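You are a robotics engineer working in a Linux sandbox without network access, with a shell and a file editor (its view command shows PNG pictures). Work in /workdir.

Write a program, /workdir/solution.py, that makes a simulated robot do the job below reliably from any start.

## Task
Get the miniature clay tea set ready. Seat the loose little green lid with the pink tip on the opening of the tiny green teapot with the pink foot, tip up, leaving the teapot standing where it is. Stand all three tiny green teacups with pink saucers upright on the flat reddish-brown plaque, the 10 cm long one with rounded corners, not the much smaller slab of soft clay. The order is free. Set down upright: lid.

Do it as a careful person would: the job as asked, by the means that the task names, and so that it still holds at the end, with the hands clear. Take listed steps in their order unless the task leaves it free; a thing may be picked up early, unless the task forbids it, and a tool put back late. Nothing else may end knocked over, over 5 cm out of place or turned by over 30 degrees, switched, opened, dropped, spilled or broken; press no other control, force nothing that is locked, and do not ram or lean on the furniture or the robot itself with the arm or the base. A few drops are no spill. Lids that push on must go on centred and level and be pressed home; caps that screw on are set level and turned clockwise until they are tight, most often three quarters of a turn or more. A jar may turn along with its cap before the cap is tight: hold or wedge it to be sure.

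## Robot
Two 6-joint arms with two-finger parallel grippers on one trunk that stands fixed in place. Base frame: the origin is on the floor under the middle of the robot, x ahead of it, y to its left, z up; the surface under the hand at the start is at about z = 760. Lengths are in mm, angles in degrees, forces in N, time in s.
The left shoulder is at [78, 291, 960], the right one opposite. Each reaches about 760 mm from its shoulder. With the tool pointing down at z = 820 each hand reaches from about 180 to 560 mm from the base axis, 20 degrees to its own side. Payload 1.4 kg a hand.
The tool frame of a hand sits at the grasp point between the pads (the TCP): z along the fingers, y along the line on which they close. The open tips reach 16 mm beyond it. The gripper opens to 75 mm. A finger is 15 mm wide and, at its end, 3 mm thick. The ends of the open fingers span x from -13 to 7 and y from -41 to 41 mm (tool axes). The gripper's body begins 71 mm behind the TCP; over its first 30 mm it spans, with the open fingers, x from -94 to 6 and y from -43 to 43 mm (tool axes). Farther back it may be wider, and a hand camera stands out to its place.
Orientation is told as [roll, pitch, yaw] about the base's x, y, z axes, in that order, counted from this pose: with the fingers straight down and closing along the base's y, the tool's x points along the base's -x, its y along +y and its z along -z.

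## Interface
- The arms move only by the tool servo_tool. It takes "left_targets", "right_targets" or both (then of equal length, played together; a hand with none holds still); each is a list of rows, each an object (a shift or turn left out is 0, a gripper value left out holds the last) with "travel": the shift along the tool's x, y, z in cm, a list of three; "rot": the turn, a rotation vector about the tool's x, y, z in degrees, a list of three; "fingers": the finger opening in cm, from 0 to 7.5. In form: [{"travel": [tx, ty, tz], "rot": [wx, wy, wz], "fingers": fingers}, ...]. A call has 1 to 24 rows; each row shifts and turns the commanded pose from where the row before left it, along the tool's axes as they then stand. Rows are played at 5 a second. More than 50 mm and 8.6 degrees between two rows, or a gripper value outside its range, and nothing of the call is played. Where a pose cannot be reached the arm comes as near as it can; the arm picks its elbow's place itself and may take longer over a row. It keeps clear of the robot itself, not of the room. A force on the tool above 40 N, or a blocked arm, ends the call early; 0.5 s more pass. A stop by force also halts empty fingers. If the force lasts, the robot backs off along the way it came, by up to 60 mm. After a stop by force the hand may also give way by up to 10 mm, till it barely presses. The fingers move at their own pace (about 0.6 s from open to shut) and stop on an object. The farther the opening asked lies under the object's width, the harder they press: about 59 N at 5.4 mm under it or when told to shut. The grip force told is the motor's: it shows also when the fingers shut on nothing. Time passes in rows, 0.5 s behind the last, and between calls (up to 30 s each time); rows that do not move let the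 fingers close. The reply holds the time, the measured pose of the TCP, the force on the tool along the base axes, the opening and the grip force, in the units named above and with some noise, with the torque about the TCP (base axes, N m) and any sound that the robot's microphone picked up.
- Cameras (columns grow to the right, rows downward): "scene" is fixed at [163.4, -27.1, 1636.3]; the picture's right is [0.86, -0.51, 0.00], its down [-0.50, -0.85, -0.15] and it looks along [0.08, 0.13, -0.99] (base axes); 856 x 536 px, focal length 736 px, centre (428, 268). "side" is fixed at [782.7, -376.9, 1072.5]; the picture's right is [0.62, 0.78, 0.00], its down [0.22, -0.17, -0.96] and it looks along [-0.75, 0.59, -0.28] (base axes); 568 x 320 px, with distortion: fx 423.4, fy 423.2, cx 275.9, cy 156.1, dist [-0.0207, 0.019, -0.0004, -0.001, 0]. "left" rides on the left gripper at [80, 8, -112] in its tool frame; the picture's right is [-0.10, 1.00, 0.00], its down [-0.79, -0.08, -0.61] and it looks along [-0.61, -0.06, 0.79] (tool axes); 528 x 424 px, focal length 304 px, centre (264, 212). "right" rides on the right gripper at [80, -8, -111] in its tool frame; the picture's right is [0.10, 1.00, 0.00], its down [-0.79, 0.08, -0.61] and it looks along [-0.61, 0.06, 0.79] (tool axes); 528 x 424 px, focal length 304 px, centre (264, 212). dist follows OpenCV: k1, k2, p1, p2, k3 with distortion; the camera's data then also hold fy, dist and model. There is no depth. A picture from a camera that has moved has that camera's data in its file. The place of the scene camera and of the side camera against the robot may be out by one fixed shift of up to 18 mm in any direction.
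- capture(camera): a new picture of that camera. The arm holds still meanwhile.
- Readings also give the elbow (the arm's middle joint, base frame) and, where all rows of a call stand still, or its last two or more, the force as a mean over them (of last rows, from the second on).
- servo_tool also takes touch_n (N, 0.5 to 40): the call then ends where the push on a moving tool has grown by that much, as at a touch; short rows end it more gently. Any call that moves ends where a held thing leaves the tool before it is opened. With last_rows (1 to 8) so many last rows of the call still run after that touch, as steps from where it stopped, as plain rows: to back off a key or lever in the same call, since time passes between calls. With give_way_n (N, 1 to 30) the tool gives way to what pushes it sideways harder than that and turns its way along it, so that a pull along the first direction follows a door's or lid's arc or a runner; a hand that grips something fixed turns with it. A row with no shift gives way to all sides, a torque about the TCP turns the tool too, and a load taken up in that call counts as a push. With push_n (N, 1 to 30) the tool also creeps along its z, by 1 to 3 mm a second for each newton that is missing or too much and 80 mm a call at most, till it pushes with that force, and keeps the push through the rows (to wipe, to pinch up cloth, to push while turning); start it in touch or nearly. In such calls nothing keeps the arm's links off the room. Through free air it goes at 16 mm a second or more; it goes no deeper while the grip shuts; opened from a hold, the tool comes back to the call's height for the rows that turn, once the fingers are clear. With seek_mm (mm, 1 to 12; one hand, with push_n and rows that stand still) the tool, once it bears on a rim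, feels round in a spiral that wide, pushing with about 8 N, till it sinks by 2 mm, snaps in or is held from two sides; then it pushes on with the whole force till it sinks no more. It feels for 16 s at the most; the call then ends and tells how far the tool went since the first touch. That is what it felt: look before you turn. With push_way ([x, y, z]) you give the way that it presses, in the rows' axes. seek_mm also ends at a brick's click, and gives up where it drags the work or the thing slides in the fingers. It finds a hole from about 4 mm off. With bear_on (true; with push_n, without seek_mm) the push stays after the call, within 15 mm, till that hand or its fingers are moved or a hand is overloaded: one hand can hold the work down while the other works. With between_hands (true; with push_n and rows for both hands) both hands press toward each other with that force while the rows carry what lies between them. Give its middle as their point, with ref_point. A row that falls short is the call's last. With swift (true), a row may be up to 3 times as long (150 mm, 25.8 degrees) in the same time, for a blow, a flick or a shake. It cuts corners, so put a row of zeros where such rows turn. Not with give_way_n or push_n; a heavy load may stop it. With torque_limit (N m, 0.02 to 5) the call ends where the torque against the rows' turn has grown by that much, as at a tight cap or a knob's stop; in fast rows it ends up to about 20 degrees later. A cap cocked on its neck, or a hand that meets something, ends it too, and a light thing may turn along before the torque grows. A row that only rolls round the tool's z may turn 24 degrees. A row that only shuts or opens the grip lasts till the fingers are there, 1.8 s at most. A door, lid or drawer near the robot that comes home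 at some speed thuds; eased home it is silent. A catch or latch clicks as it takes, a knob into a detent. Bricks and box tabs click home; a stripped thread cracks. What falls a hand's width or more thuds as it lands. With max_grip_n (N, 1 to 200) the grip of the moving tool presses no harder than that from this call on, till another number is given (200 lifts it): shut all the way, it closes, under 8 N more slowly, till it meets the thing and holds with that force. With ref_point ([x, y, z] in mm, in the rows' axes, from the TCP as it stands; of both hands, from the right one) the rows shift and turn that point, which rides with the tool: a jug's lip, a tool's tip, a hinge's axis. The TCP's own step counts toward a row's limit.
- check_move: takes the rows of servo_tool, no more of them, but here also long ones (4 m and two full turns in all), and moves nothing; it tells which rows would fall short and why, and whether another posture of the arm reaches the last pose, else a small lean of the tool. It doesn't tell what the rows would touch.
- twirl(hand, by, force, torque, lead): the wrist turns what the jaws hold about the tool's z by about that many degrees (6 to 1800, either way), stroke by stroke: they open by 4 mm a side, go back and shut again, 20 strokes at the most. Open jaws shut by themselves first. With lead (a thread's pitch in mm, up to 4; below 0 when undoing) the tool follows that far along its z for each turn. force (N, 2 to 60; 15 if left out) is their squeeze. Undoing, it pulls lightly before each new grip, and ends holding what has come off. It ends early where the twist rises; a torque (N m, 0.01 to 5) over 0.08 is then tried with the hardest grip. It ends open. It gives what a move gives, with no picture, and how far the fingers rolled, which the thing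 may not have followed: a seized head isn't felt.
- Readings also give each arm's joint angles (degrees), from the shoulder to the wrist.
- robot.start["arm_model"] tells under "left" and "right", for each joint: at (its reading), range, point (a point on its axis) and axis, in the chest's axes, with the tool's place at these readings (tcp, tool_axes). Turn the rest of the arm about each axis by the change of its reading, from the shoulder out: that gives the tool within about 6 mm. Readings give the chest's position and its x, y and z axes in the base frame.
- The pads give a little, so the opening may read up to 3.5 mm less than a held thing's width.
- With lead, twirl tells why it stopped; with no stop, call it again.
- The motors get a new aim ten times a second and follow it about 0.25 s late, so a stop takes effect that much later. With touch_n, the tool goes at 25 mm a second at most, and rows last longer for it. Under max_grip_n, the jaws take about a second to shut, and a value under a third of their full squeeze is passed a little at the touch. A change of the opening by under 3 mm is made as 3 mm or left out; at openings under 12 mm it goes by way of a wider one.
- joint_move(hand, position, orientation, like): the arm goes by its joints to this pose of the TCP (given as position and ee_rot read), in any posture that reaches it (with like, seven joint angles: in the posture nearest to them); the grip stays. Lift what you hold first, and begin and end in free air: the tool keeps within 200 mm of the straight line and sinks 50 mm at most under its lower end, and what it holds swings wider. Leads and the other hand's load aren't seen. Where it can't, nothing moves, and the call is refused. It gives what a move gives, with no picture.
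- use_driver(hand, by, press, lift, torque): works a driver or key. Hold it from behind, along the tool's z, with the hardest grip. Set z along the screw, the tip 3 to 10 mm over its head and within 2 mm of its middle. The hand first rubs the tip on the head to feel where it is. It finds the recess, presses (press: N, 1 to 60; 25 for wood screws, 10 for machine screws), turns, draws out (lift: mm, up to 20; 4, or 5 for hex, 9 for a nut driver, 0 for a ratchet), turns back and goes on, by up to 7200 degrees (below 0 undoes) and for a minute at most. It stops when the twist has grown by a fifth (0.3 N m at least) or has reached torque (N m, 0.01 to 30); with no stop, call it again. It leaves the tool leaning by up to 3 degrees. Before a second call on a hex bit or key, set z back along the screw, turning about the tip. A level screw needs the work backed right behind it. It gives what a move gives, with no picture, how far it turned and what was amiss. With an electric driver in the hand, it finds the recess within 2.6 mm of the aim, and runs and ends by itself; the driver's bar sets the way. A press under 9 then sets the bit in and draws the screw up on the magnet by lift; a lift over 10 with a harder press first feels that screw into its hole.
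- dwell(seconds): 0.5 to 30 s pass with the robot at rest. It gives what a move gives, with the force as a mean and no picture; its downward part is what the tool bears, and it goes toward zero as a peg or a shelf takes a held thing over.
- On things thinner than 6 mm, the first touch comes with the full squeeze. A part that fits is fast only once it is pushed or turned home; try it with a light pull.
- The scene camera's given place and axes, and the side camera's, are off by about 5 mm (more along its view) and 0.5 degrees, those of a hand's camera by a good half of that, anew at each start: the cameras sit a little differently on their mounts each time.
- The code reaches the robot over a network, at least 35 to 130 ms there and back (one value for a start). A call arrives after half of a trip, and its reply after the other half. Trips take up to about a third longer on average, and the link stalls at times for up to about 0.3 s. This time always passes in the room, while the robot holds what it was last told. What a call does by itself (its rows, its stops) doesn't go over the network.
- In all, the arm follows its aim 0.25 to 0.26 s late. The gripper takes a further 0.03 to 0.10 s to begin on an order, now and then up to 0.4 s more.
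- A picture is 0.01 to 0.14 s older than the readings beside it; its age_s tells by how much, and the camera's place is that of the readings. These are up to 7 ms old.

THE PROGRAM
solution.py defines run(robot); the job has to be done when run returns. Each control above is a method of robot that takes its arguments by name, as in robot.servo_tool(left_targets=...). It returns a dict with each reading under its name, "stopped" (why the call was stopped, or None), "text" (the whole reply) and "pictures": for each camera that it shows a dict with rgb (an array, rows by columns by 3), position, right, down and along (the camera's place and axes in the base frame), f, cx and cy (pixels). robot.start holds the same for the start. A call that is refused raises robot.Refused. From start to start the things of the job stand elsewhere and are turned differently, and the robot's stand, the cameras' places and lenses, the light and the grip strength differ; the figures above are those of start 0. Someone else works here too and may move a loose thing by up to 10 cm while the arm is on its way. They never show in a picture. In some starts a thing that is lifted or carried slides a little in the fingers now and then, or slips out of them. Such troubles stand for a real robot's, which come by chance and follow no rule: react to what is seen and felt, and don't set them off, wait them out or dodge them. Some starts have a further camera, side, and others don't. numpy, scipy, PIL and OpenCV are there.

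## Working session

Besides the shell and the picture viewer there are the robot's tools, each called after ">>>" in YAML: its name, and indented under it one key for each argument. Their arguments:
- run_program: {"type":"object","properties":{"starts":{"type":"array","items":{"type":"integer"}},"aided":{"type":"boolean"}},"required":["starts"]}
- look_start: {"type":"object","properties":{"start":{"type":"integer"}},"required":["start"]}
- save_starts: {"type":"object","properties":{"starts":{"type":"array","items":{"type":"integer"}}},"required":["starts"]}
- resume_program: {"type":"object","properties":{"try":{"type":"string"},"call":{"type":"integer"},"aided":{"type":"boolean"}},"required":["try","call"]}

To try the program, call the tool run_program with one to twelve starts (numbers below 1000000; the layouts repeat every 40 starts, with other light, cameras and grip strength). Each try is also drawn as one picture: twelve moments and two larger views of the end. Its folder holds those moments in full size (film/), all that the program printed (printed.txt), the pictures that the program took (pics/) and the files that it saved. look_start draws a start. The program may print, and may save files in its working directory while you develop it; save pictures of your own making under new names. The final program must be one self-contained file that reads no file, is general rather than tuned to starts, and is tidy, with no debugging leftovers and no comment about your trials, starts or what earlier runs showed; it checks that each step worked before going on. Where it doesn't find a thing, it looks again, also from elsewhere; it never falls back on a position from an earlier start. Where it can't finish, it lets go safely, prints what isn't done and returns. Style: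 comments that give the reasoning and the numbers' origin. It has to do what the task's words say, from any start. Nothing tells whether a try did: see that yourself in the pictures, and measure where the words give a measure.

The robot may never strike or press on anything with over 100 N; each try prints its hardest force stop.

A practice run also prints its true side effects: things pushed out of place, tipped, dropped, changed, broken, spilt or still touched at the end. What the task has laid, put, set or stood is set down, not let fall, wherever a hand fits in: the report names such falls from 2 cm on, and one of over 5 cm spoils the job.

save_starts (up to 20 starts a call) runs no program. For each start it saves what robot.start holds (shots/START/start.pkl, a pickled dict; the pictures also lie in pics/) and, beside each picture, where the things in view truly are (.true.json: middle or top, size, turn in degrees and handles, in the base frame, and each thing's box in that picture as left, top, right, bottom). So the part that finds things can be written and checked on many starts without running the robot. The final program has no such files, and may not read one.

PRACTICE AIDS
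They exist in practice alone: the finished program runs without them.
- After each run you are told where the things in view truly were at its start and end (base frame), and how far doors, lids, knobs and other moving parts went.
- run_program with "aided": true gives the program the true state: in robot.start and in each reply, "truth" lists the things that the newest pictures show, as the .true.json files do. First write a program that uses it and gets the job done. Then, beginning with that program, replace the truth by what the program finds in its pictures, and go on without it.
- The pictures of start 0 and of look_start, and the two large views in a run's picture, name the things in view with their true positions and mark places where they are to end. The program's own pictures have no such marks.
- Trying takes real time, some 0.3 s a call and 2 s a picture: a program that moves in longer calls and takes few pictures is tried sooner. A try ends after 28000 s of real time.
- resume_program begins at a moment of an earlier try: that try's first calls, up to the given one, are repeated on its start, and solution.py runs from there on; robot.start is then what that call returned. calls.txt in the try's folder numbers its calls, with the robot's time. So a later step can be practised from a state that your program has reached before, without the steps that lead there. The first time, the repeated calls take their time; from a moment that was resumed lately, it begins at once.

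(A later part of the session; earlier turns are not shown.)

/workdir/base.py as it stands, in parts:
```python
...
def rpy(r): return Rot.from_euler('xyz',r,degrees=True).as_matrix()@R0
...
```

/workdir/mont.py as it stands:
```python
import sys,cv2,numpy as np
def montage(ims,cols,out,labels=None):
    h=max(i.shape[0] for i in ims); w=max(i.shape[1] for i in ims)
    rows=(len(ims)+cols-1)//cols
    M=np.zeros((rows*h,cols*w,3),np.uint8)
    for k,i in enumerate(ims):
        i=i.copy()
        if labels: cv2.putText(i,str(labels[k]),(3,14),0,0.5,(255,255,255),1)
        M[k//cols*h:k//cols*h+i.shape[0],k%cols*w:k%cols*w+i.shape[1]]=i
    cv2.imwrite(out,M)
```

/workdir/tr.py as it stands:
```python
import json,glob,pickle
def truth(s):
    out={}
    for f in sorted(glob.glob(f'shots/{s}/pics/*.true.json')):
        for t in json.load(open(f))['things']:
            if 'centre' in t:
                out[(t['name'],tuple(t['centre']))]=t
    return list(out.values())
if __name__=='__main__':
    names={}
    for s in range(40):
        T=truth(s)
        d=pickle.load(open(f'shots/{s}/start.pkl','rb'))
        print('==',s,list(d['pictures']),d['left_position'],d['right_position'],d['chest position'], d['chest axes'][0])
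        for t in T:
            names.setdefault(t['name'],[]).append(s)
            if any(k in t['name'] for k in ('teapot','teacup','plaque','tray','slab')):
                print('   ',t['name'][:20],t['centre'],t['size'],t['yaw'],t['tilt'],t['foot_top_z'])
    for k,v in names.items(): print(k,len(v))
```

View /workdir/v/a.png

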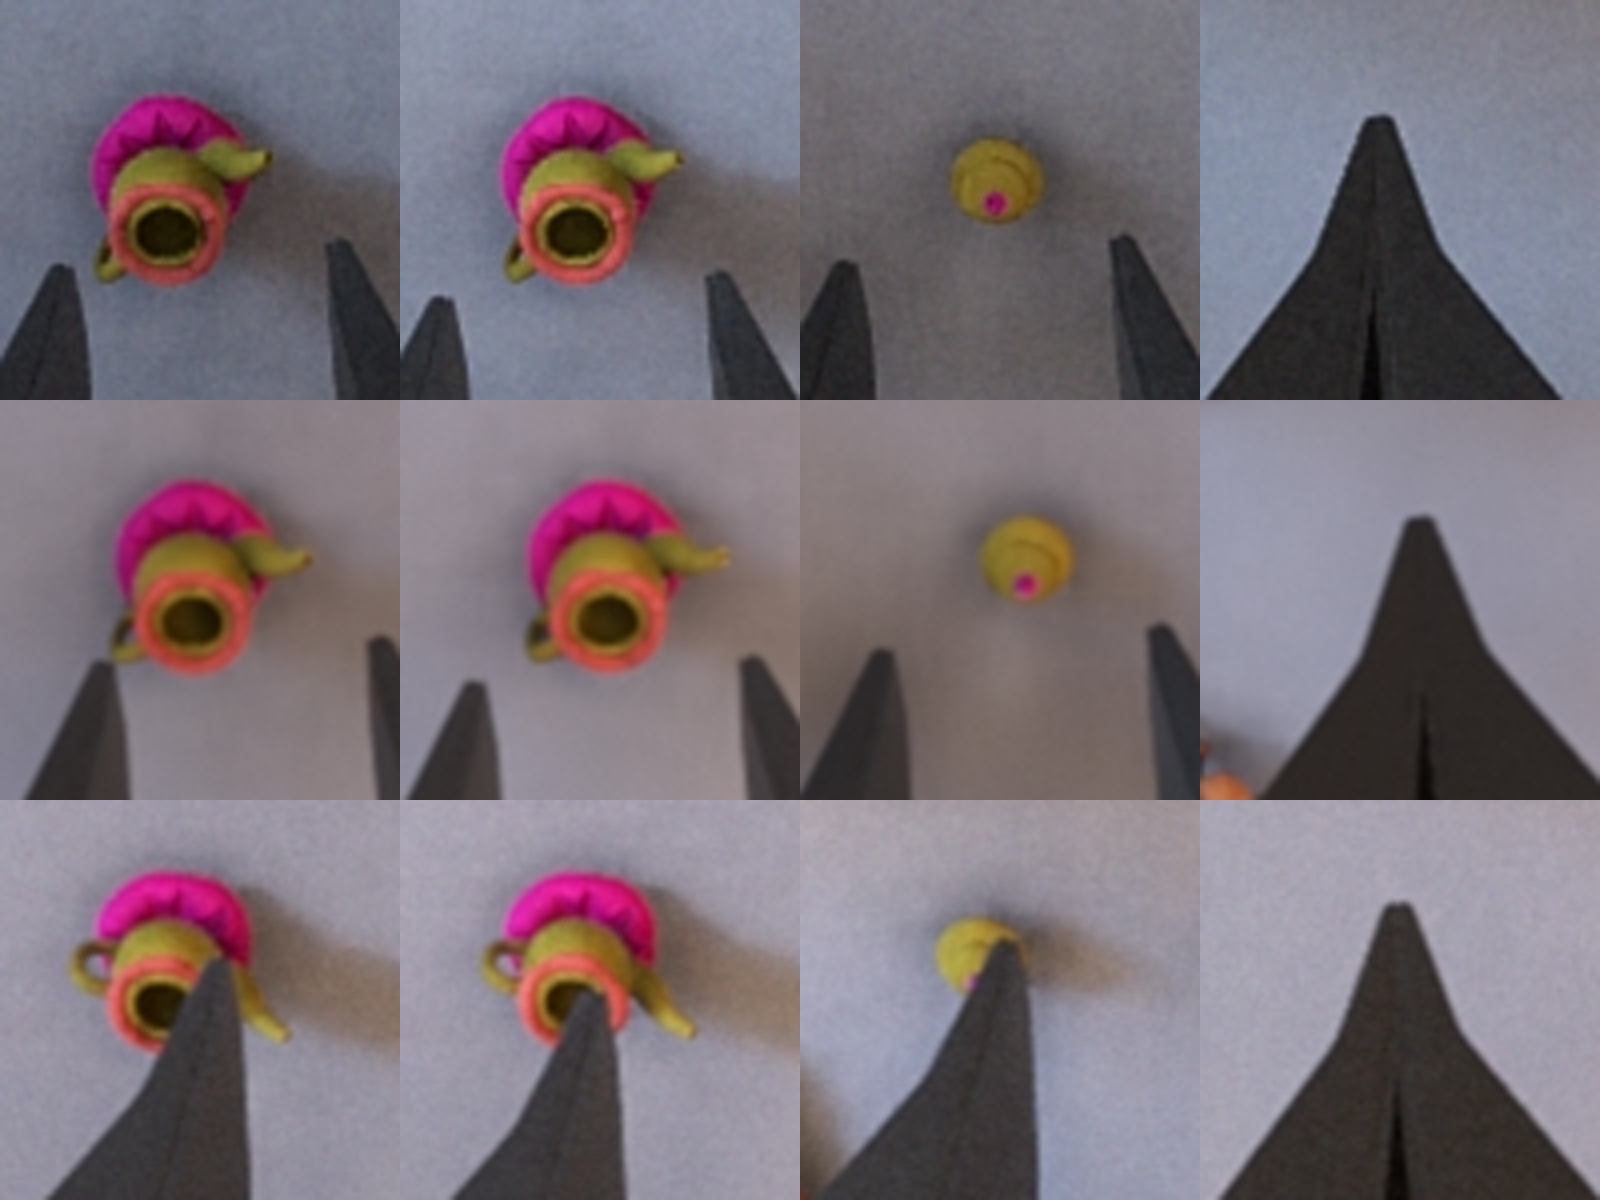

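```bash
cd /workdir; cat > vis0.py <<'EOF'
from base import *
from scipy.optimize import least_squares
from scipy.ndimage import map_coordinates
def camR(p): return np.array([p['right'],p['down'],p['along']])
def proj(v,p): return v[...,:2]/v[...,2:]*p['f']+[p['cx'],p['cy']]
def samp(im,uv): 
    return cv2.remap(im,uv[...,0].astype('f4')-.5,uv[...,1].astype('f4')-.5,cv2.INTER_CUBIC,borderMode=cv2.BORDER_REPLICATE)
def circle(c,up,r,n=48):
    a=np.cross(up,[1,0,0]);a/=np.linalg.norm(a);b=np.cross(up,a);t=np.arange(n)*2*np.pi/n
    return c+r*(np.cos(t)[:,None]*a+np.sin(t)[:,None]*b)
def contour(p,c,up,r,n=48):
    X=circle(c,up,r,n);u=proj(X,p);t=np.roll(u,-1,0)-np.roll(u,1,0);N=np.c_[t[:,1],-t[:,0]];N/=np.linalg.norm(N,axis=1)[:,None]
    N*=np.sign(((u-u.mean(0))*N).sum(1))[:,None]
    return u,N,p['f']/X[:,2]
def ridge_fit(p,c,up,r=6.6):
    im=p['rgb'].astype('f4');ch=im[...,0]-im[...,1]-np.maximum(im[...,2]-im[...,1],0)*1.3
    for it in range(4):
        u,N,k=contour(p,c,up,r);s=np.linspace(-2.6,2.6,41)
        P=samp(ch,u[:,None]+N[:,None]*(s[None]*k[:,None])[...,None])
        w=np.maximum(P-0.6*P.max(1,keepdims=True),0);d=(w*s).sum(1)/np.maximum(w.sum(1),1e-6)
        ok=P.max(1)>0.6*np.percentile(P.max(1),70)
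        q=u+N*(d*k)[:,None]
        f=lambda c:(((contour(p,c,up,r)[0]-q)*N).sum(1))[ok]
        S=least_squares(f,c,loss='soft_l1',f_scale=.2);c=S.x
    return c,np.std(S.fun),ok.mean()
def seed_pot(p,X):
    R=camR(p);v=R@(X-p['position']);u=proj(v,p)
    im=cv2.GaussianBlur(p['rgb'].astype('f4'),(0,0),.8);ch=im[...,0]-im[...,1]-np.maximum(im[...,2]-im[...,1],0)*2
    k=p['f']/v[2];n=int(9*k);y,x=np.mgrid[-n:n+1,-n:n+1];rr=np.hypot(x,y/.85)/k
    ker=np.exp(-((rr-6.6)/1.2)**2);ker-=ker.mean();m=cv2.filter2D(ch,-1,ker.astype('f4'))
    Y,Xx=np.mgrid[:424,:528];m[np.hypot(Xx-u[0],Y-u[1])>35]=-1e9
    j,i=np.unravel_index(m.argmax(),m.shape)
    return np.array([(i+.5-p['cx'])/p['f'],(j+.5-p['cy'])/p['f'],1])*v[2]
EOF
cat > an2.py <<'EOF'
from vis0 import *
import sys
for s in (3,7,16):
    D=pickle.load(open(f'runs/006_start{s}/pics.pkl','rb'));obs=[]
    for p in D['pics']:
        if p['tag']!='pot':continue
        c=seed_pot(p,D['pot']+[0,0,11]);c,sd,fr=ridge_fit(p,c,camR(p)@[0,0,1.])
        if fr>.95 and sd<.35: obs.append((p,c,sd))
    def res(x,full=False):
        E=Rot.from_rotvec(np.radians(x[3:6])).as_matrix()
        V=np.array([E@camR(p)@(x[:3]-p['position']) for p,c,_ in obs])
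        if full:return V
        return np.concatenate([proj(v,p)-proj(c,p) for v,(p,c,_) in zip(V,obs)])
    S=least_squares(res,np.r_[D['pot']+[0,0,11],0,0,0]);V=res(S.x,True)
    print(s,len(obs),'X',S.x[:3]-D['pot'],'rot',S.x[3:],'rms px',S.fun.reshape(-1,2).std(0),'sd',np.sqrt(np.diag(np.linalg.inv(S.jac.T@S.jac)))*S.fun.std())
    print(' size depth ratio',np.array([c[2]/v[2] for v,(p,c,_) in zip(V,obs)]).round(3).tolist())
    if s!=16:
      for (p,c,sd),r in zip(obs,S.fun.reshape(-1,2)): print('   ',p['cmd']-D['pot'],r,round(sd,2))
EOF
python3 an2.py
```

```text
3 21 X [ 2.56 -3.3   9.53] rot [ 0.83 -0.59  1.44] rms px [1.16 0.91] sd [1.58 1.72 1.11 0.5  0.54 0.32]
 size depth ratio [0.957, 0.962, 0.956, 0.957, 0.946, 0.959, 0.954, 0.953, 0.944, 0.957, 0.946, 0.953, 0.962, 0.95, 0.948, 0.942, 0.954, 0.949, 0.951, 0.952, 0.954]
    [  0.   0. 100.] [-1.22  0.11] 0.18
    [-30.   0.  50.] [ 2.05 -1.18] 0.2
    [ 0. 30. 50.] [-0.95 -0.19] 0.19
    [-30.   0.  80.] [ 0.93 -0.67] 0.15
    [ 20. -30.  50.] [1.4  2.06] 0.27
    [  0. -30.  80.] [1.32 0.61] 0.22
    [20. 30. 50.] [-1.73  0.66] 0.22
    [ 20. -30.  80.] [0.84 1.65] 0.3
    [20.  0. 50.] [-1.44 -0.63] 0.27
    [ 0. 30. 80.] [-0.31 -1.07] 0.19
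    [  0. -30.  50.] [ 0.67 -0.21] 0.29
    [ 0.  0. 80.] [-0.94 -0.37] 0.21
    [20. 30. 80.] [-0.34  0.76] 0.17
    [ 0.  0. 50.] [ 1.36 -0.74] 0.2
    [20.  0. 80.] [-0.45  1.53] 0.25
    [ 0.  0. 55.] [ 1.97 -0.12] 0.26
    [ 0.  0. 55.] [-1.86 -0.76] 0.18
    [ 0.  0. 55.] [-0.47 -0.75] 0.25
    [ 0.  0. 55.] [0.03 0.43] 0.21
    [ 0.  0. 55.] [-0.26 -0.53] 0.2
    [ 0.  0. 55.] [-0.38 -0.88] 0.19
7 20 X [ 4.45  0.81 12.65] rot [ 2.4  -0.43  0.36] rms px [1.41 0.49] sd [1.67 1.84 1.2  0.55 0.58 0.34]
 size depth ratio [0.974, 0.978, 0.97, 0.977, 0.967, 0.973, 0.965, 0.967, 0.97, 0.968, 0.975, 0.968, 0.966, 0.972, 0.971, 0.969, 0.966, 0.971, 0.974, 0.97]
    [  0.   0. 100.] [-1.25  0.2 ] 0.32
    [-30.   0.  50.] [-1.36 -0.29] 0.18
    [ 0. 30. 50.] [-0.4   0.31] 0.21
    [-30.   0.  80.] [2.16 0.08] 0.18
    [ 20. -30.  50.] [1.46 0.61] 0.35
    [  0. -30.  80.] [ 1.01 -0.55] 0.21
    [20. 30. 50.] [ 2.   -0.02] 0.23
    [ 20. -30.  80.] [ 0.96 -0.57] 0.29
    [20.  0. 50.] [-1.41  0.01] 0.31
    [ 0. 30. 80.] [0.31 0.5 ] 0.27
    [  0. -30.  50.] [0.72 0.59] 0.26
    [ 0.  0. 80.] [-1.08 -0.2 ] 0.29
    [20. 30. 80.] [-0.38  0.58] 0.25
    [ 0.  0. 50.] [ 1.95 -0.24] 0.27
    [ 0.  0. 55.] [ 2.3  -0.86] 0.25
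    [ 0.  0. 55.] [-1.48 -0.01] 0.27
    [ 0.  0. 55.] [-1.79 -0.44] 0.25
    [ 0.  0. 55.] [-1.11  0.6 ] 0.24
    [ 0.  0. 55.] [-1.3   0.64] 0.26
    [ 0.  0. 55.] [-1.52 -0.95] 0.27
16 14 X [ 0.25 -1.23  7.61] rot [ 1.6  -0.26 -2.05] rms px [1.09 1.18] sd [2.03 2.2  1.44 0.63 0.64 0.37]
 size depth ratio [0.966, 0.963, 0.965, 0.968, 0.963, 0.968, 0.961, 0.969, 0.958, 0.96, 0.965, 0.96, 0.972, 0.963]
```

```bash
cd /workdir; python3 -c "
from vis0 import *
from mont import *
for s in (0,1,2,3):
  d=pickle.load(open(f'shots/{s}/start.pkl','rb'))
  for h in ('left','right'):
    p=d['pictures'][h];R=rpy(d[h+'_ee_rot']);print(s,h,R.T@(p['position']-d[h+'_position']),np.round(camR(p)@R,3).tolist(),p['f'],p['cx'],p['cy'],p['rgb'].shape)
print(set((d['pictures'][h]['f'],d['pictures'][h]['cx'],d['pictures'][h]['rgb'].shape,'dist' in d['pictures'][h]) for s in range(40) for d in [pickle.load(open(f'shots/{s}/start.pkl','rb'))] for h in ('left','right')))
D=pickle.load(open('runs/006_start7/pics.pkl','rb'))
ims=[]
for k,x0 in ((0,135),(0,300),(2,215),(4,215)):
    p=D['pics'][k];R=rpy(p['read']['left_ee_rot']);t=np.array(p['read']['left_position']);w=p['read']['left_width']
    im=cv2.resize(np.clip(p['rgb'][150:250,x0:x0+100,::-1]*1.5,0,255).astype('uint8'),None,fx=7,fy=7,interpolation=cv2.INTER_CUBIC)
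    for sg in (1,-1):
        P=np.array([[6.5,w/2+6.6,-2],[6.5,w/2+3,16],[6.5,w/2,16],[6.5,w/2,-2],[-17,w/2,-2],[-4,w/2,16],[6.5,w/2,16]])*[1,sg,1]
        u=proj((P@R.T+t-p['position'])@camR(p).T,p)
        cv2.polylines(im,[((u-[x0,150])*7).astype(np.int32)],False,(0,255,0),1)
    ims.append(im)
montage(ims,2,'v/a.png')
"
```

```text
0 left [  79.49    8.51 -111.75] [[-0.097, 0.995, 0.001], [-0.789, -0.077, -0.61], [-0.607, -0.06, 0.792]] 303.8 264.0 212.0 (424, 528, 3)
0 right [  80.44   -9.13 -112.77] [[0.097, 0.995, -0.0], [-0.788, 0.077, -0.61], [-0.607, 0.059, 0.792]] 303.8 264.0 212.0 (424, 528, 3)
1 left [  81.13    8.4  -111.8 ] [[-0.099, 0.995, 0.001], [-0.787, -0.077, -0.613], [-0.61, -0.062, 0.79]] 303.8 264.0 212.0 (424, 528, 3)
1 right [  79.25   -8.28 -113.52] [[0.095, 0.996, 0.001], [-0.788, 0.076, -0.611], [-0.608, 0.057, 0.791]] 303.8 264.0 212.0 (424, 528, 3)
2 left [  80.92    8.35 -111.5 ] [[-0.099, 0.995, -0.001], [-0.787, -0.079, -0.612], [-0.609, -0.06, 0.791]] 303.8 264.0 212.0 (424, 528, 3)
2 right [  79.24   -8.04 -112.61] [[0.096, 0.995, -0.0], [-0.787, 0.075, -0.612], [-0.61, 0.059, 0.791]] 303.8 264.0 212.0 (424, 528, 3)
3 left [  78.96    8.37 -111.76] [[-0.099, 0.995, 0.002], [-0.788, -0.078, -0.611], [-0.608, -0.062, 0.791]] 303.8 264.0 212.0 (424, 528, 3)
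3 right [  81.43   -8.18 -112.91] [[0.096, 0.995, 0.0], [-0.788, 0.076, -0.611], [-0.608, 0.059, 0.792]] 303.8 264.0 212.0 (424, 528, 3)
{(303.8, 264.0, (424, 528, 3), False)}
```

View /workdir/v/a.png

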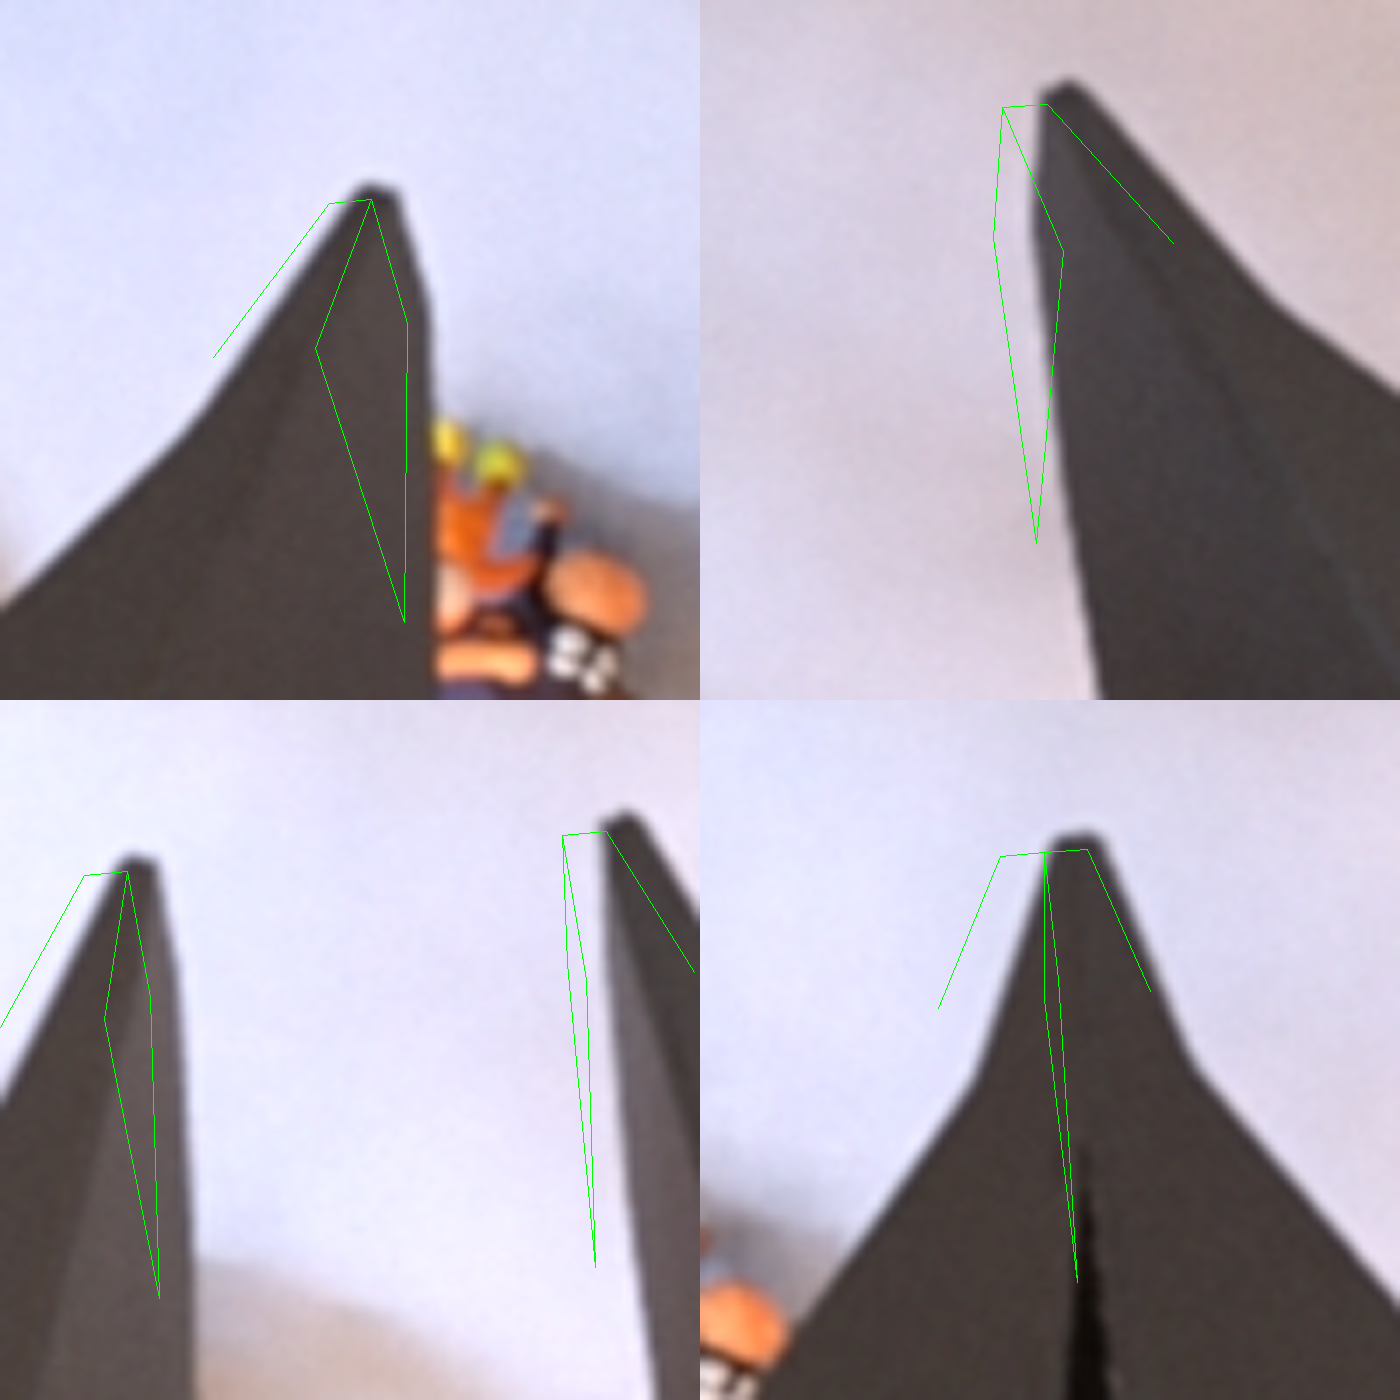

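```bash
cd /workdir; cat > an3.py <<'EOF'
from vis0 import *
def outline(m,w):
    t0,t1,x1,x2=m
    segs=[((6.5,t0,16),(6.5,t1,0),.15,1,8),((6.5,0,16),(6.5,t0,16),.35,.65,3),((6.5,0,16),(x1,0,16),.3,.85,4),((x1,0,16),(x2,0,6),.15,1,5)]
    P=[];T=[];K=[]
    for sg in (1,-1):
        for k,(a,b,s0,s1,n) in enumerate(segs):
            if w<25 and k>1: continue
            a,b=[(np.array(v)+[0,w/2,0])*[1,sg,1] for v in (a,b)]
            for s in np.linspace(s0,s1,n): P.append(a+s*(b-a));T.append((b-a)/np.linalg.norm(b-a));K.append((k,sg))
    return np.array(P),np.array(T),np.array(K)
def place(m,w,C,c,p):
    P,T,K=outline(m,w);u=proj((P-c)@C.T,p);t=proj((P+T-c)@C.T,p)-u
    N=np.c_[t[:,1],-t[:,0]];N/=np.linalg.norm(N,axis=1)[:,None]
    N*=(np.where(K[:,0]<2,1,-1)*K[:,1])[:,None]
    return u,N
def measure(g,u,N,reach):
    s=np.arange(-reach-2,reach+2.01,.25);P=samp(g,u[:,None]+N[:,None]*s[None,:,None])
    G=P[:,4:]-P[:,:-4];s=s[2:-2];k=G.argmax(1);top=G.max(1)
    w=np.maximum(G-.5*top[:,None],0)*(abs(s[None]-s[k][:,None])<2)
    return (w*s).sum(1)/np.maximum(w.sum(1),1e-6),top
data=[]
for s in range(40):
    d=pickle.load(open(f'shots/{s}/start.pkl','rb'))
    for h in ('left','right'):
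        p=d['pictures'][h];R=rpy(d[h+'_ee_rot']);data.append(((s,h),p,camR(p)@R,R.T@(p['position']-d[h+'_position']),75.))
for s in (3,7,16):
    for p in pickle.load(open(f'runs/006_start{s}/pics.pkl','rb'))['pics'][:8]:
        R=rpy(p['read']['left_ee_rot']);data.append(((s,'left'),p,camR(p)@R,R.T@(p['position']-p['read']['left_position']),p['read']['left_width']))
def calib(m,p,C,c,w):
    g=cv2.GaussianBlur(p['rgb'].astype('f4').mean(2),(0,0),.6);u,N=place(m,w,C,c,p)
    D=np.array([(a,b) for a in np.arange(-10,10.1) for b in np.arange(-10,10.1)])
    U=u[None]+D[:,None];sc=np.log((samp(g,U+1.5*N)+10)/(samp(g,U-1.5*N)+10)).clip(-.3,.4).sum(1)
    c1=c-C[:2].T@D[sc.argmax()]*147/p['f']
    for reach in (3,2,1.5):
        u,N=place(m,w,C,c1,p);d,top=measure(g,u,N,reach);q=u+N*d[:,None];ok=top>4
        S=least_squares(lambda x:np.r_[((place(m,w,C,x,p)[0]-q)*N).sum(1)[ok],(x-c)*.05],c1,loss='cauchy',f_scale=.25);c1=S.x
    return c1,q,N,ok,np.median(abs(S.fun))
m=np.array([2.2,5.5,-4,-11.])
for it in range(3):
    F=[calib(m,p,C,c,w) for k,p,C,c,w in data];keys=sorted(set(d[0] for d in data if d[4]<70))
    idx=[i for i,d in enumerate(data) if d[0] in keys]
    def res(x):
        return np.concatenate([((place(x[:4],data[i][4],data[i][2],x[4+3*keys.index(data[i][0]):][:3],data[i][1])[0]-F[i][1])*F[i][2]).sum(1)[F[i][3]] for i in idx])
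    S=least_squares(res,np.r_[m,[80,8,-112]*3],loss='cauchy',f_scale=.25);m=S.x[:4];print(S.x,np.median(abs(S.fun)))
for h in ('left','right'):
    A=np.array([f[0] for f,d in zip(F[:80],data) if d[0][1]==h]);B=np.array([d[3] for d in data[:80] if d[0][1]==h])
    print(h,'fit',A.mean(0),A.std(0),'told',B.mean(0),B.std(0),'diff',(A-B).std(0),abs(A-B).max(0))
print(np.round([f[4] for f in F[:80]],2))
for f,d in zip(F,data):
    if d[0] in keys: print(d[0],d[4],f[0],round(f[4],2))
EOF
python3 an3.py
```

```text
[   2.72    5.48   -4.21  -12.9    77.94    9.66 -110.55   78.52    4.51 -110.41   77.86    7.21 -112.76] 0.15786104307120932
[   2.68    5.46   -4.24  -13.27   77.92    9.66 -110.61   78.51    4.51 -110.43   77.83    7.21 -112.8 ] 0.15293773596740023
[   2.67    5.46   -4.22  -13.34   77.9     9.66 -110.59   78.5     4.51 -110.44   77.82    7.21 -112.8 ] 0.15001351342575633
left fit [  80.04    7.65 -110.36] [2.22 2.13 2.69] told [  80.13    7.71 -111.67] [0.63 0.64 0.14] diff [2.29 2.11 2.69] [5.99 6.38 6.68]
right fit [  80.86   -7.88 -110.7 ] [2.37 1.45 2.75] told [  79.99   -7.73 -112.84] [0.7  0.68 0.29] diff [2.25 1.64 2.85] [5.77 4.18 6.77]
[0.21 0.12 0.11 0.1  0.06 0.1  0.15 0.11 0.07 0.11 0.07 0.07 0.09 0.09 0.08 0.11 0.18 0.16 0.08 0.1  0.09 0.11 0.07 0.07 0.11 0.08 0.09 0.09 0.07 0.13 0.06 0.12 0.06 0.07 0.09 0.08 0.07 0.12 0.14
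 0.09 0.18 0.13 0.1  0.13 0.13 0.09 0.17 0.12 0.07 0.14 0.09 0.2  0.07 0.07 0.09 0.16 0.1  0.12 0.16 0.13 0.1  0.07 0.09 0.15 0.09 0.08 0.08 0.12 0.09 0.1  0.09 0.08 0.16 0.08 0.05 0.1  0.12 0.1
 0.1  0.14]
(3, 'left') 75.0 [  78.04    9.85 -110.87] 0.15
(7, 'left') 75.0 [  78.62    4.47 -110.66] 0.08
(16, 'left') 75.0 [  78.01    7.14 -112.87] 0.06
(3, 'left') 75.0 [  78.21    9.61 -110.74] 0.15
(3, 'left') 50.0 [  77.91    9.68 -110.65] 0.08
(3, 'left') 30.0 [  77.87    9.48 -110.05] 0.07
(3, 'left') 12.0 [  77.38    9.5  -109.82] 0.09
(3, 'left') 0.0 [ 122.44   15.61 -189.65] 0.06
(3, 'left') 30.0 [  77.78    9.58 -110.22] 0.08
(3, 'left') 30.0 [  77.64    9.74 -110.1 ] 0.07
(3, 'left') 30.0 [  77.66    9.62 -110.15] 0.08
(7, 'left') 75.0 [  78.53    4.47 -110.65] 0.08
(7, 'left') 49.9 [  78.44    4.46 -110.17] 0.09
(7, 'left') 30.1 [  78.4     4.51 -110.3 ] 0.1
(7, 'left') 12.1 [  78.8     4.7  -110.91] 0.04
(7, 'left') 0.0 [ 126.43    7.72 -194.57] 0.04
(7, 'left') 30.1 [  78.48    4.51 -110.26] 0.11
(7, 'left') 30.1 [  78.37    4.52 -110.38] 0.09
(7, 'left') 30.1 [  78.52    4.53 -110.22] 0.1
(16, 'left') 75.0 [  77.89    7.25 -112.94] 0.08
(16, 'left') 50.1 [  77.92    7.24 -113.  ] 0.07
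(16, 'left') 30.0 [  77.58    7.19 -112.35] 0.07
(16, 'left') 12.0 [  77.65    7.15 -112.29] 0.03
(16, 'left') 0.0 [ 125.11   11.9  -197.93] 0.04
(16, 'left') 30.0 [  77.6     7.19 -112.23] 0.08
(16, 'left') 30.0 [  77.56    7.18 -112.47] 0.09
(16, 'left') 30.0 [  77.58    7.18 -112.43] 0.08
```

```bash
cd /workdir; cat > an4.py <<'EOF'
from vis0 import *
import json
from tr import truth
for h in ('left','right'):
  out=[]
  for s in range(40):
    d=pickle.load(open(f'shots/{s}/start.pkl','rb'));p=d['pictures'][h]
    T=[t for t in json.load(open(f'shots/{s}/pics/000_{h}.true.json'))['things'] if 'box' in t and 'centre' in t and min(t['box'])>0 and t['box'][2]<527 and max(t['size'])<36]
    if len(T)<5: continue
    X=np.array([t['centre'] for t in T]);U=np.array([[(t['box'][0]+t['box'][2])/2,(t['box'][1]+t['box'][3])/2] for t in T])
    if np.linalg.svd(X-X.mean(0))[1][1]<70: continue
    tcp=np.array(d[h+'_position'])
    def f(x):
        E=Rot.from_rotvec(np.radians(x[:3])).as_matrix()
        return (proj((X-(tcp+x[3:]+E@(p['position']-tcp)))@(camR(p)@E.T).T,p)-U).ravel()
    S=least_squares(f,np.zeros(6),loss='soft_l1');out.append(np.r_[S.x,S.fun.std()])
  out=np.array(out);print(h,len(out),'mean',out.mean(0),'sd',out.std(0),'min',out.min(0),'max',out.max(0),sep='\n  ')
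rel={}
for s in range(40):
    T=truth(s);o=[t for t in T if 'teacup' in t['name'] and t['yaw']==-128][0]['centre']
    for t in T: rel.setdefault(t['name'],[]).append(np.r_[np.array(t['centre'][:2])-o[:2]+[465,-86],t['size'],t['foot_top_z'][1]-760])
for k,v in rel.items():
    v=np.array(v)
    print(k[:24].ljust(24),v[:,:2].min(0),v[:,:2].max(0),v[0,2:])
# pedestal corners from two start-0 pictures
d=pickle.load(open('shots/0/start.pkl','rb'))['pictures']
def ray(p,u): v=camR(p).T@[(u[0]-p['cx'])/p['f'],(u[1]-p['cy'])/p['f'],1];return v/np.linalg.norm(v)
a,b=d['scene'],d['side'];r1,r2=ray(a,(218,16)),ray(b,(380,116))
t=np.linalg.lstsq(np.c_[r1,-r2],b['position']-a['position'],rcond=None)[0];print(a['position']+t[0]*r1,b['position']+t[1]*r2)
EOF
python3 an4.py
```

```text
Traceback (most recent call last):
  File "/workdir/an4.py", line 8, in <module>
    T=[t for t in json.load(open(f'shots/{s}/pics/000_{h}.true.json'))['things'] if 'box' in t and 'centre' in t and min(t['box'])>0 and t['box'][2]<527 and max(t['size'])<36]
                                                                                                                                                                 ~^^^^^^^^
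KeyError: 'size'
```

```bash
cd /workdir; sed -i "s/max(t\['size'\])<36/max(t.get('size',[99]))<36/; s/for t in T: rel.setdefault/for t in [t for t in T if 'size' in t]: rel.setdefault/" an4.py; python3 an4.py
```

```text
left
  24
  mean
  [ 0.44 -0.9   0.03  0.19  1.16 -1.03  0.46]
  sd
  [1.68 2.34 1.94 3.66 5.24 7.89 0.19]
  min
  [ -2.97  -5.24  -3.53  -9.51  -9.96 -29.07   0.24]
  max
  [ 4.73  3.95  4.56  6.57 13.72 10.51  1.04]
right
  11
  mean
  [-0.94  0.47  1.73  4.07 -7.19 -2.82  0.37]
  sd
  [2.19 1.91 2.51 6.18 8.41 5.11 0.11]
  min
  [ -5.06  -2.28  -2.33  -4.51 -22.33 -14.38   0.21]
  max
  [ 2.41  5.34  5.58 18.85  5.16  5.04  0.56]
clay teapot lid          [245.  67.] [407. 316.] [12. 12. 13. 13.]
clay teapot              [417. 112.] [546. 264.] [34. 24. 23. 23.]
clay teacup with pressed [ 418. -130.] [512. -21.] [18. 16. 12. 16.]
small wooden tray        [465. -85.] [465. -85.] [110.  70.   9.   9.]
clay plate               [ 457. -252.] [ 457. -218.] [20. 20.  3. 11.]
clay cooking stove       [ 493. -212.] [ 493. -212.] [30. 26. 11. 19.]
clay griddle             [ 497. -260.] [ 497. -260.] [35. 23.  5. 13.]
clay water well          [ 557. -217.] [ 557. -217.] [46. 42. 50. 58.]
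clay flatbread           [ 459. -290.] [ 459. -290.] [13. 11.  2. 10.]
clay base plaque         [330.  50.] [330.  50.] [100.  70.   6.   6.]
clay tree                [ 563. -278.] [ 563. -278.] [44. 40. 70. 78.]
clay water pitcher       [ 503. -302.] [ 503. -302.] [18. 18. 17. 25.]
orange clay figurine     [462.  67.] [462.  67.] [26. 15. 38. 38.]
clay ox                  [489.  73.] [490.  74.] [42. 47. 54. 54.]
clay watermelon half     [530.  64.] [533.  74.] [11. 11.  7. 44.]
clay watermelon          [534.  52.] [534.  53.] [14. 13. 13. 50.]
clay strawberry          [548.  71.] [548.  72.] [13.  9.  8. 45.]
clay lemon               [ 459. -326.] [ 459. -326.] [ 9.  8. 11. 19.]
clay fruit cart          [546.  61.] [546.  61.] [60. 58. 41. 41.]
clay apple               [555.  63.] [555.  63.] [ 7.  7.  9. 46.]
clay orange              [559.  72.] [559.  72.] [ 9.  9. 11. 48.]
blue clay figurine       [585. 234.] [585. 235.] [33. 18. 45. 45.]
clay doll                [594. 217.] [594. 217.] [25. 15. 48. 48.]
clay plum                [ 459. -360.] [ 459. -360.] [ 9.  8. 11. 19.]
display board            [ 515. -290.] [ 515. -290.] [240. 170.   8.   8.]
pink clay figurine       [612. 300.] [612. 300.] [27. 18. 47. 47.]
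white work tile          [525. 510.] [525. 510.] [200. 200.   7.   7.]
[168.15 429.61 885.21] [163.19 425.12 882.45]
```

```bash
cd /workdir; cat > an5.py <<'EOF'
from vis0 import *
from scipy.special import erf
# is the blur symmetric in gamma or in linear values?  (long straight finger edge)
for s in (3,7,16):
    p=pickle.load(open(f'runs/006_start{s}/pics.pkl','rb'))['pics'][4];g=p['rgb'].astype(float).mean(2)
    rows=range(212,240);pos=[];X=[];V=[]
    for r in rows:
        seg=g[r,200:262];lo,hi=seg[-6:].mean(),seg[:6].mean();pos.append(200+((seg-lo)/(hi-lo)).clip(0,1).sum())
    a=np.polyfit(list(rows),pos,1)
    for r in rows:
        x=(np.arange(200,262)+.5-np.polyval(a,r))/np.hypot(1,a[0]);X+=list(x);V+=list(g[r,200:262])
    X=np.array(X);V=np.array(V);k=abs(X)<5
    print(s,[int(V[abs(X-x)<.25].mean()) for x in np.arange(-4,4.1,.5)])
    for gam in (1,1.5,2.2):
        S=least_squares(lambda q:(q[0]**gam+(q[1]**gam-q[0]**gam)*(.5-.5*erf((X[k]-q[2])/q[3]/2**.5)))**(1/gam)-V[k],[50,160,0,1]);print('  ',gam,S.x,S.fun.std().round(2))
EOF
python3 an5.py
```

```text
3 [130, 111, 103, 94, 90, 77, 62, 51, 47, 41, 38, 37, 38, 37, 37, 37, 38]
   1 [ 36.77 145.03  -2.29   1.84] 30.18
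   1.5 [ 36.9  146.52  -2.67   1.82] 30.17
   2.2 [ 37.06 148.57  -3.18   1.78] 30.16/workdir/an5.py:13: RuntimeWarning: Mean of empty slice.
  print(s,[int(V[abs(X-x)<.25].mean()) for x in np.arange(-4,4.1,.5)])
numpy/_core/_methods.py:144: RuntimeWarning: invalid value encountered in scalar divide
  ret = ret.dtype.type(ret / rcount)
Traceback (most recent call last):
  File "/workdir/an5.py", line 13, in <module>
    print(s,[int(V[abs(X-x)<.25].mean()) for x in np.arange(-4,4.1,.5)])
             ~~~^^^^^^^^^^^^^^^^^^^^^^^^
ValueError: cannot convert float NaN to integer
```

```bash
cd /workdir; cat > an5.py <<'EOF'
from vis0 import *
from scipy.special import erf
P=[pickle.load(open(f'runs/006_start{s}/pics.pkl','rb'))['pics'][4] for s in (3,7,16)]
for p in P:
    g=p['rgb'].astype(float).mean(2)
    rows=range(174,198);pos=[];X=[];V=[]
    for r in rows:
        e=230+np.argmin(np.diff(g[r,230:270]));seg=g[r,e-5:e+6];lo,hi=seg[-2:].mean(),seg[:2].mean();pos.append(e-5+((seg-lo)/(hi-lo)).sum())
    a=np.polyfit(list(rows),pos,1)
    for r in rows:
        x=(np.arange(230,270)+.5-np.polyval(a,r))/np.hypot(1,a[0]);X+=list(x);V+=list(g[r,230:270])
    X=np.array(X);V=np.array(V);k=abs(X)<4.3
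    print([int(V[abs(X-x)<.3].mean()) for x in np.arange(-4,4.1,.5)])
    for gam in (1,1.5,2.2):
        S=least_squares(lambda q:(q[0]**gam+(q[1]**gam-q[0]**gam)*(.5-.5*erf((X[k]-q[2])/q[3]/2**.5)))**(1/gam)-V[k],[50,160,0,1]);print('  ',gam,S.x,S.fun.std().round(2))
EOF
python3 an5.py
```

```text
[150, 151, 151, 151, 153, 155, 151, 128, 84, 57, 38, 35, 37, 38, 38, 38, 38]
   1 [ 37.83 152.98  -0.08   0.49] 4.34
   1.5 [ 37.87 153.01  -0.17   0.48] 4.4
   2.2 [ 37.91 153.04  -0.28   0.46] 4.48
[155, 155, 155, 156, 156, 152, 140, 124, 99, 69, 56, 43, 41, 41, 41, 41, 41]
   1 [ 41.   156.3   -0.01   0.85] 1.45
   1.5 [ 41.14 156.38  -0.17   0.83] 1.41
   2.2 [ 41.3  156.45  -0.36   0.79] 1.4
[168, 168, 168, 169, 171, 167, 157, 136, 105, 80, 57, 50, 49, 49, 50, 49, 48]
   1 [ 48.98 169.75  -0.04   0.75] 2.69
   1.5 [ 49.08 169.81  -0.16   0.74] 2.69
   2.2 [ 49.22 169.88  -0.32   0.71] 2.7
```

```bash
cd /workdir; mkdir -p src; cat > src/10_vision.py <<'EOF'
import numpy as np
import cv2
from scipy.optimize import least_squares
from scipy.spatial.transform import Rotation

UP = np.array([0.0, 0.0, 1.0])
DOWN_POSE = np.diag([-1.0, 1.0, -1.0])


def turn(degrees):
    """Rotation matrix of a rotation vector in degrees."""
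    return Rotation.from_rotvec(np.radians(degrees)).as_matrix()


def turn_of(matrix):
    return np.degrees(Rotation.from_matrix(matrix).as_rotvec())


def tool_axes(roll, pitch, yaw):
    return Rotation.from_euler('xyz', [roll, pitch, yaw], degrees=True).as_matrix() @ DOWN_POSE


def unit(v):
    return v / np.linalg.norm(v, axis=-1, keepdims=True)


def bead(radius, height, half_width, half_height):
    """Profile (r, z) of a rounded rim that reaches out to radius at height."""
    t = np.radians(np.arange(-90, 91, 15))
    return np.c_[radius - half_width * (1 - np.cos(t)), height + half_height * np.sin(t)]


def lathe(profile, n=48):
    """Surface points of a profile (r, z) turned about the z axis."""
    t = np.arange(n) * 2 * np.pi / n
    return np.array([(r * np.cos(a), r * np.sin(a), z) for r, z in profile for a in t])


def sample(image, uv):
    uv = np.asarray(uv, np.float32) - 0.5
    return cv2.remap(image, uv[..., 0], uv[..., 1], cv2.INTER_CUBIC, borderMode=cv2.BORDER_REPLICATE)


class View:
    def __init__(self, picture, position=None, axes=None):
        self.rgb = np.asarray(picture['rgb'], np.float32)
        self.f = picture['f']
        self.centre = np.array([picture['cx'], picture['cy']], float)
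        self.position = np.array(picture['position'], float) if position is None else position
        self.axes = np.array([picture[k] for k in ('right', 'down', 'along')], float) if axes is None else axes
        self.hidden = np.zeros(self.rgb.shape[:2], np.uint8)
        self._channels = {}

    def project(self, points):
        v = (np.asarray(points) - self.position) @ self.axes.T
        return self.centre + self.f * v[..., :2] / v[..., 2:]

    def ray(self, uv):
        v = (np.asarray(uv, float) - self.centre) / self.f
        return unit(np.concatenate([v, np.ones(v.shape[:-1] + (1,))], -1) @ self.axes)

    def at_height(self, uv, z):
        d = self.ray(uv)
        return self.position + d * (z - self.position[2]) / d[..., 2:]

    def scale(self, point):
        return self.f / ((point - self.position) @ self.axes[2])

    def channel(self, name):
        if name not in self._channels:
            r, g, b = np.moveaxis(cv2.GaussianBlur(self.rgb, (0, 0), 0.5), 2, 0)
            self._channels[name] = np.ascontiguousarray({
                'dark': lambda: -(r + g + b) / 3,
                'olive': lambda: g - b,
                'pink': lambda: (r + b) / 2 - g,
                'coral': lambda: r - g - np.maximum(b - g, 0),
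                'red': lambda: r - (g + b) / 2,
                'wood': lambda: r - b}[name]())
        return self._channels[name]

    def cover(self, points, grow=2, mask=None):
        mask = self.hidden.copy() if mask is None else mask
        hull = cv2.convexHull(np.round((self.project(points) - 0.5) * 8).astype(np.int32))
        cv2.fillConvexPoly(mask, hull, 1, shift=3)
        cv2.polylines(mask, [hull], True, 1, 2 * grow, shift=3)
        return mask


def is_clear(mask, uv):
    x, y = np.floor(uv).astype(int).T
    inside = (x > 2) & (y > 2) & (x < mask.shape[1] - 3) & (y < mask.shape[0] - 3)
    return inside & (mask[np.where(inside, y, 0), np.where(inside, x, 0)] == 0)


def find_edges(image, uv, normals, reach):
    s = np.arange(-reach - 2, reach + 2.01, 0.25)
    values = sample(image, uv[:, None] + normals[:, None] * s[None, :, None])
    fall, s = values[:, :-4] - values[:, 4:], s[2:-2]
    best = (fall * (abs(s) <= reach)).argmax(1)
    strength = fall[np.arange(len(uv)), best]
    weight = np.maximum(fall - 0.5 * strength[:, None], 0) * (abs(s - s[best][:, None]) < 2)
    shift = (weight * s).sum(1) / np.maximum(weight.sum(1), 1e-6)
    return uv + normals * shift[:, None], strength


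def outline(view, points, n=48):
    t = (np.arange(n) + 0.5) * 2 * np.pi / n
    normals = np.c_[np.cos(t), np.sin(t)]
    return (view.project(points) @ normals.T).argmax(0), normals
EOF
cat > an6.py <<'EOF'
exec(open('src/10_vision.py').read())
import pickle
from mont import montage
np.set_printoptions(precision=2,suppress=True,linewidth=200)
def parts_pot(m): return [('pink',lathe(bead(12,m[0],m[1],m[0]))),('coral',lathe(bead(m[2],23-m[3],m[3],m[3])))]
BODY=lathe(bead(8,14,4,8))
def parts_lid(m): return [('olive',lathe(np.r_[[(m[0],.3)],bead(6,m[1],m[2],1.6),bead(4.3,7.8,2.5,1.5)])),('pink',lathe(bead(1.5,m[3],1.5,1.6)))]
def edges(v,parts,X,U,reach,occ):
    P=[];Q=[];N=[]
    for k,(ch,pts) in enumerate(parts):
        W=X+pts@U.T;i,n=outline(v,W);u=v.project(W[i]);mask=v.cover(X+occ@U.T) if occ is not None and k==0 else v.hidden
        q,s=find_edges(v.channel(ch),u,n,reach);ok=is_clear(mask,u);ok&=s>.35*np.percentile(s[ok],75) if ok.any() else ok
        P.append((k,i[ok],q[ok],n[ok]))
    return P
def resid(v,parts,X,U,E): return np.concatenate([((v.project(X+parts[k][1][i]@U.T)-q)*n).sum(1) for k,i,q,n in E])
def fit(v,parts,X,U,occ):
    for reach in (3,2,1.5):
        E=edges(v,parts,X,U,reach,occ);S=least_squares(lambda x:resid(v,parts,x,U,E),X,loss='cauchy',f_scale=.3);X=S.x
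    return X,E,S.fun
def seed(v,X,kind):
    import vis0
    u=v.project(X);k=v.scale(X);n=int(9*k);y,x=np.mgrid[-n:n+1,-n:n+1];rr=np.hypot(x,y/.85)/k
    ker=np.exp(-((rr-6.6)/1.2)**2) if kind=='pot' else (rr<6)*1.
    m=cv2.filter2D(v.channel('coral' if kind=='pot' else 'olive'),-1,(ker-ker.mean()).astype('f4'))
    Y,Xx=np.mgrid[:424,:528];m[np.hypot(Xx-u[0],Y-u[1])>35]=-1e9
    j,i=np.unravel_index(m.argmax(),m.shape);return v.position+v.ray([i+.5,j+.5])*np.linalg.norm(X-v.position)
def draw(v,parts,X,U,E=(),z=6,h=36):
    c=v.project(X+U@[0,0,parts[-1][1][:,2].max()/2]).astype(int);o=c-h
    im=cv2.warpAffine(v.rgb[...,::-1].astype('uint8'),np.array([[z,0,-o[0]*z+z/2-.5],[0,z,-o[1]*z+z/2-.5]]),(2*h*z,2*h*z),flags=cv2.INTER_CUBIC)
    for ch,pts in parts:
        W=X+pts@U.T;i,n=outline(v,W);cv2.polylines(im,[((v.project(W[i])-o)*z).astype(np.int32)],True,(255,255,255),1)
    for k,i,q,n in E:
        for a in q: cv2.circle(im,tuple(((a-o)*z).astype(int)),1,(255,0,0),-1)
    return im
if __name__=='__main__':
  ims=[]
  for kind,mk,m,occ,hz in (('pot',parts_pot,[3,3,7.9,1.2],BODY,22),('lid',parts_lid,[4.1,4.7,3,11.3],None,5)):
    V=[];st=[]
    for j,s in enumerate((3,7,16)):
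        D=pickle.load(open(f'runs/006_start{s}/pics.pkl','rb'))
        for p in D['pics']:
            if p['tag']==kind:
                v=View(p);X=seed(v,np.r_[D[kind][:2],760+hz],kind)-[0,0,hz]
                if v.project(X+[0,0,hz])[1]<158:V.append([v,X]);st.append(j)
    x=np.r_[m,np.zeros(6)]
    UU=lambda x,j:turn([x[4+2*j],x[5+2*j],0])
    for it in range(3):
        parts=mk(x[:4]);F=[fit(v,parts,X,UU(x,j),occ) for (v,X),j in zip(V,st)]
        for a,f in zip(V,F):a[1]=f[0]
        def res(y):
            parts=mk(y[:4]);return np.concatenate([resid(v,parts,X+y[10+3*k:13+3*k],UU(y,j),f[1]) for k,((v,X),j,f) in enumerate(zip(V,st,F))]+[y[4:10]*.3])
        S=least_squares(res,np.r_[x,np.zeros(3*len(V))],loss='cauchy',f_scale=.3,max_nfev=8);x=S.x[:10];print(kind,len(V),x,np.median(abs(S.fun)))
    parts=mk(x[:4])
    for j in range(3):
        ks=[k for k in range(len(V)) if st[k]==j];k=ks[-1];X,E,r=fit(V[k][0],parts,V[k][1],UU(x,j),occ);ims.append(draw(V[k][0],parts,X,UU(x,j),E))
        A=np.array([fit(V[k][0],parts,V[k][1],UU(x,j),occ)[0] for k in ks]);print('  X',A.mean(0),A.std(0))
    v=View(pickle.load(open('runs/004_start12/'+('l3' if kind=='pot' else 'l2')+'.pkl','rb')))
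    X=v.position+v.ray([528-349,424-(368 if kind=='pot' else 404)])*(128 if kind=='pot' else 100)-[0,0,3 if kind=='pot' else 4.7]
    X,E,r=fit(v,parts,X,np.eye(3),occ) if kind=='pot' else (v.position+v.ray([528-296.5,424-402])*93-[0,0,4.7],(),0)
    ims.append(draw(v,parts,X,np.eye(3),E));print(X)
  montage(ims,4,'v/a.png')
EOF
time python3 an6.py
```

```text
pot 39 [ 4.19  2.49  8.2   0.39  0.04  0.78 -0.03  2.06 -1.89  0.61] 0.2025956766641966
pot 39 [ 4.16  1.83  8.24  0.51 -0.07  0.79 -0.12  2.23 -1.83  0.76] 0.20742675290201334
pot 39 [ 4.06  1.52  8.26  0.68 -0.07  0.85 -0.17  2.26 -1.78  0.84] 0.2053514846586996
  X [487.67 199.37 757.03] [0.56 0.61 0.65]
  X [478.93 303.4  757.33] [0.73 0.64 0.7 ]
  X [517.66 215.37 754.98] [1.39 0.7  0.92]
[522.56 243.55 769.15]
lid 14 [ 4.68  3.47  1.83 10.09  0.66 -2.62  1.62  0.13 -3.03  0.05] 0.19935760741520359
lid 14 [  5.68   2.28 -13.64   9.03   0.74  -1.18   1.81   3.92  -1.71   4.5 ] 0.12196283110927876
lid 14 [  5.35 -21.11 -15.86 -13.45   1.25  -1.53   3.09   3.85   0.24   6.2 ] 0.1398097606497025
  X [346.05 303.43 751.14] [3.51 0.57 8.75]
  X [303.31 244.98 748.81] [2.44 1.93 4.99]
  X [336.18 136.1  753.19] [2.27 2.31 3.96]
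[452.46 270.54 768.2 ]
real	0m20.237s
user	0m24.968s
sys	0m0.479s
```

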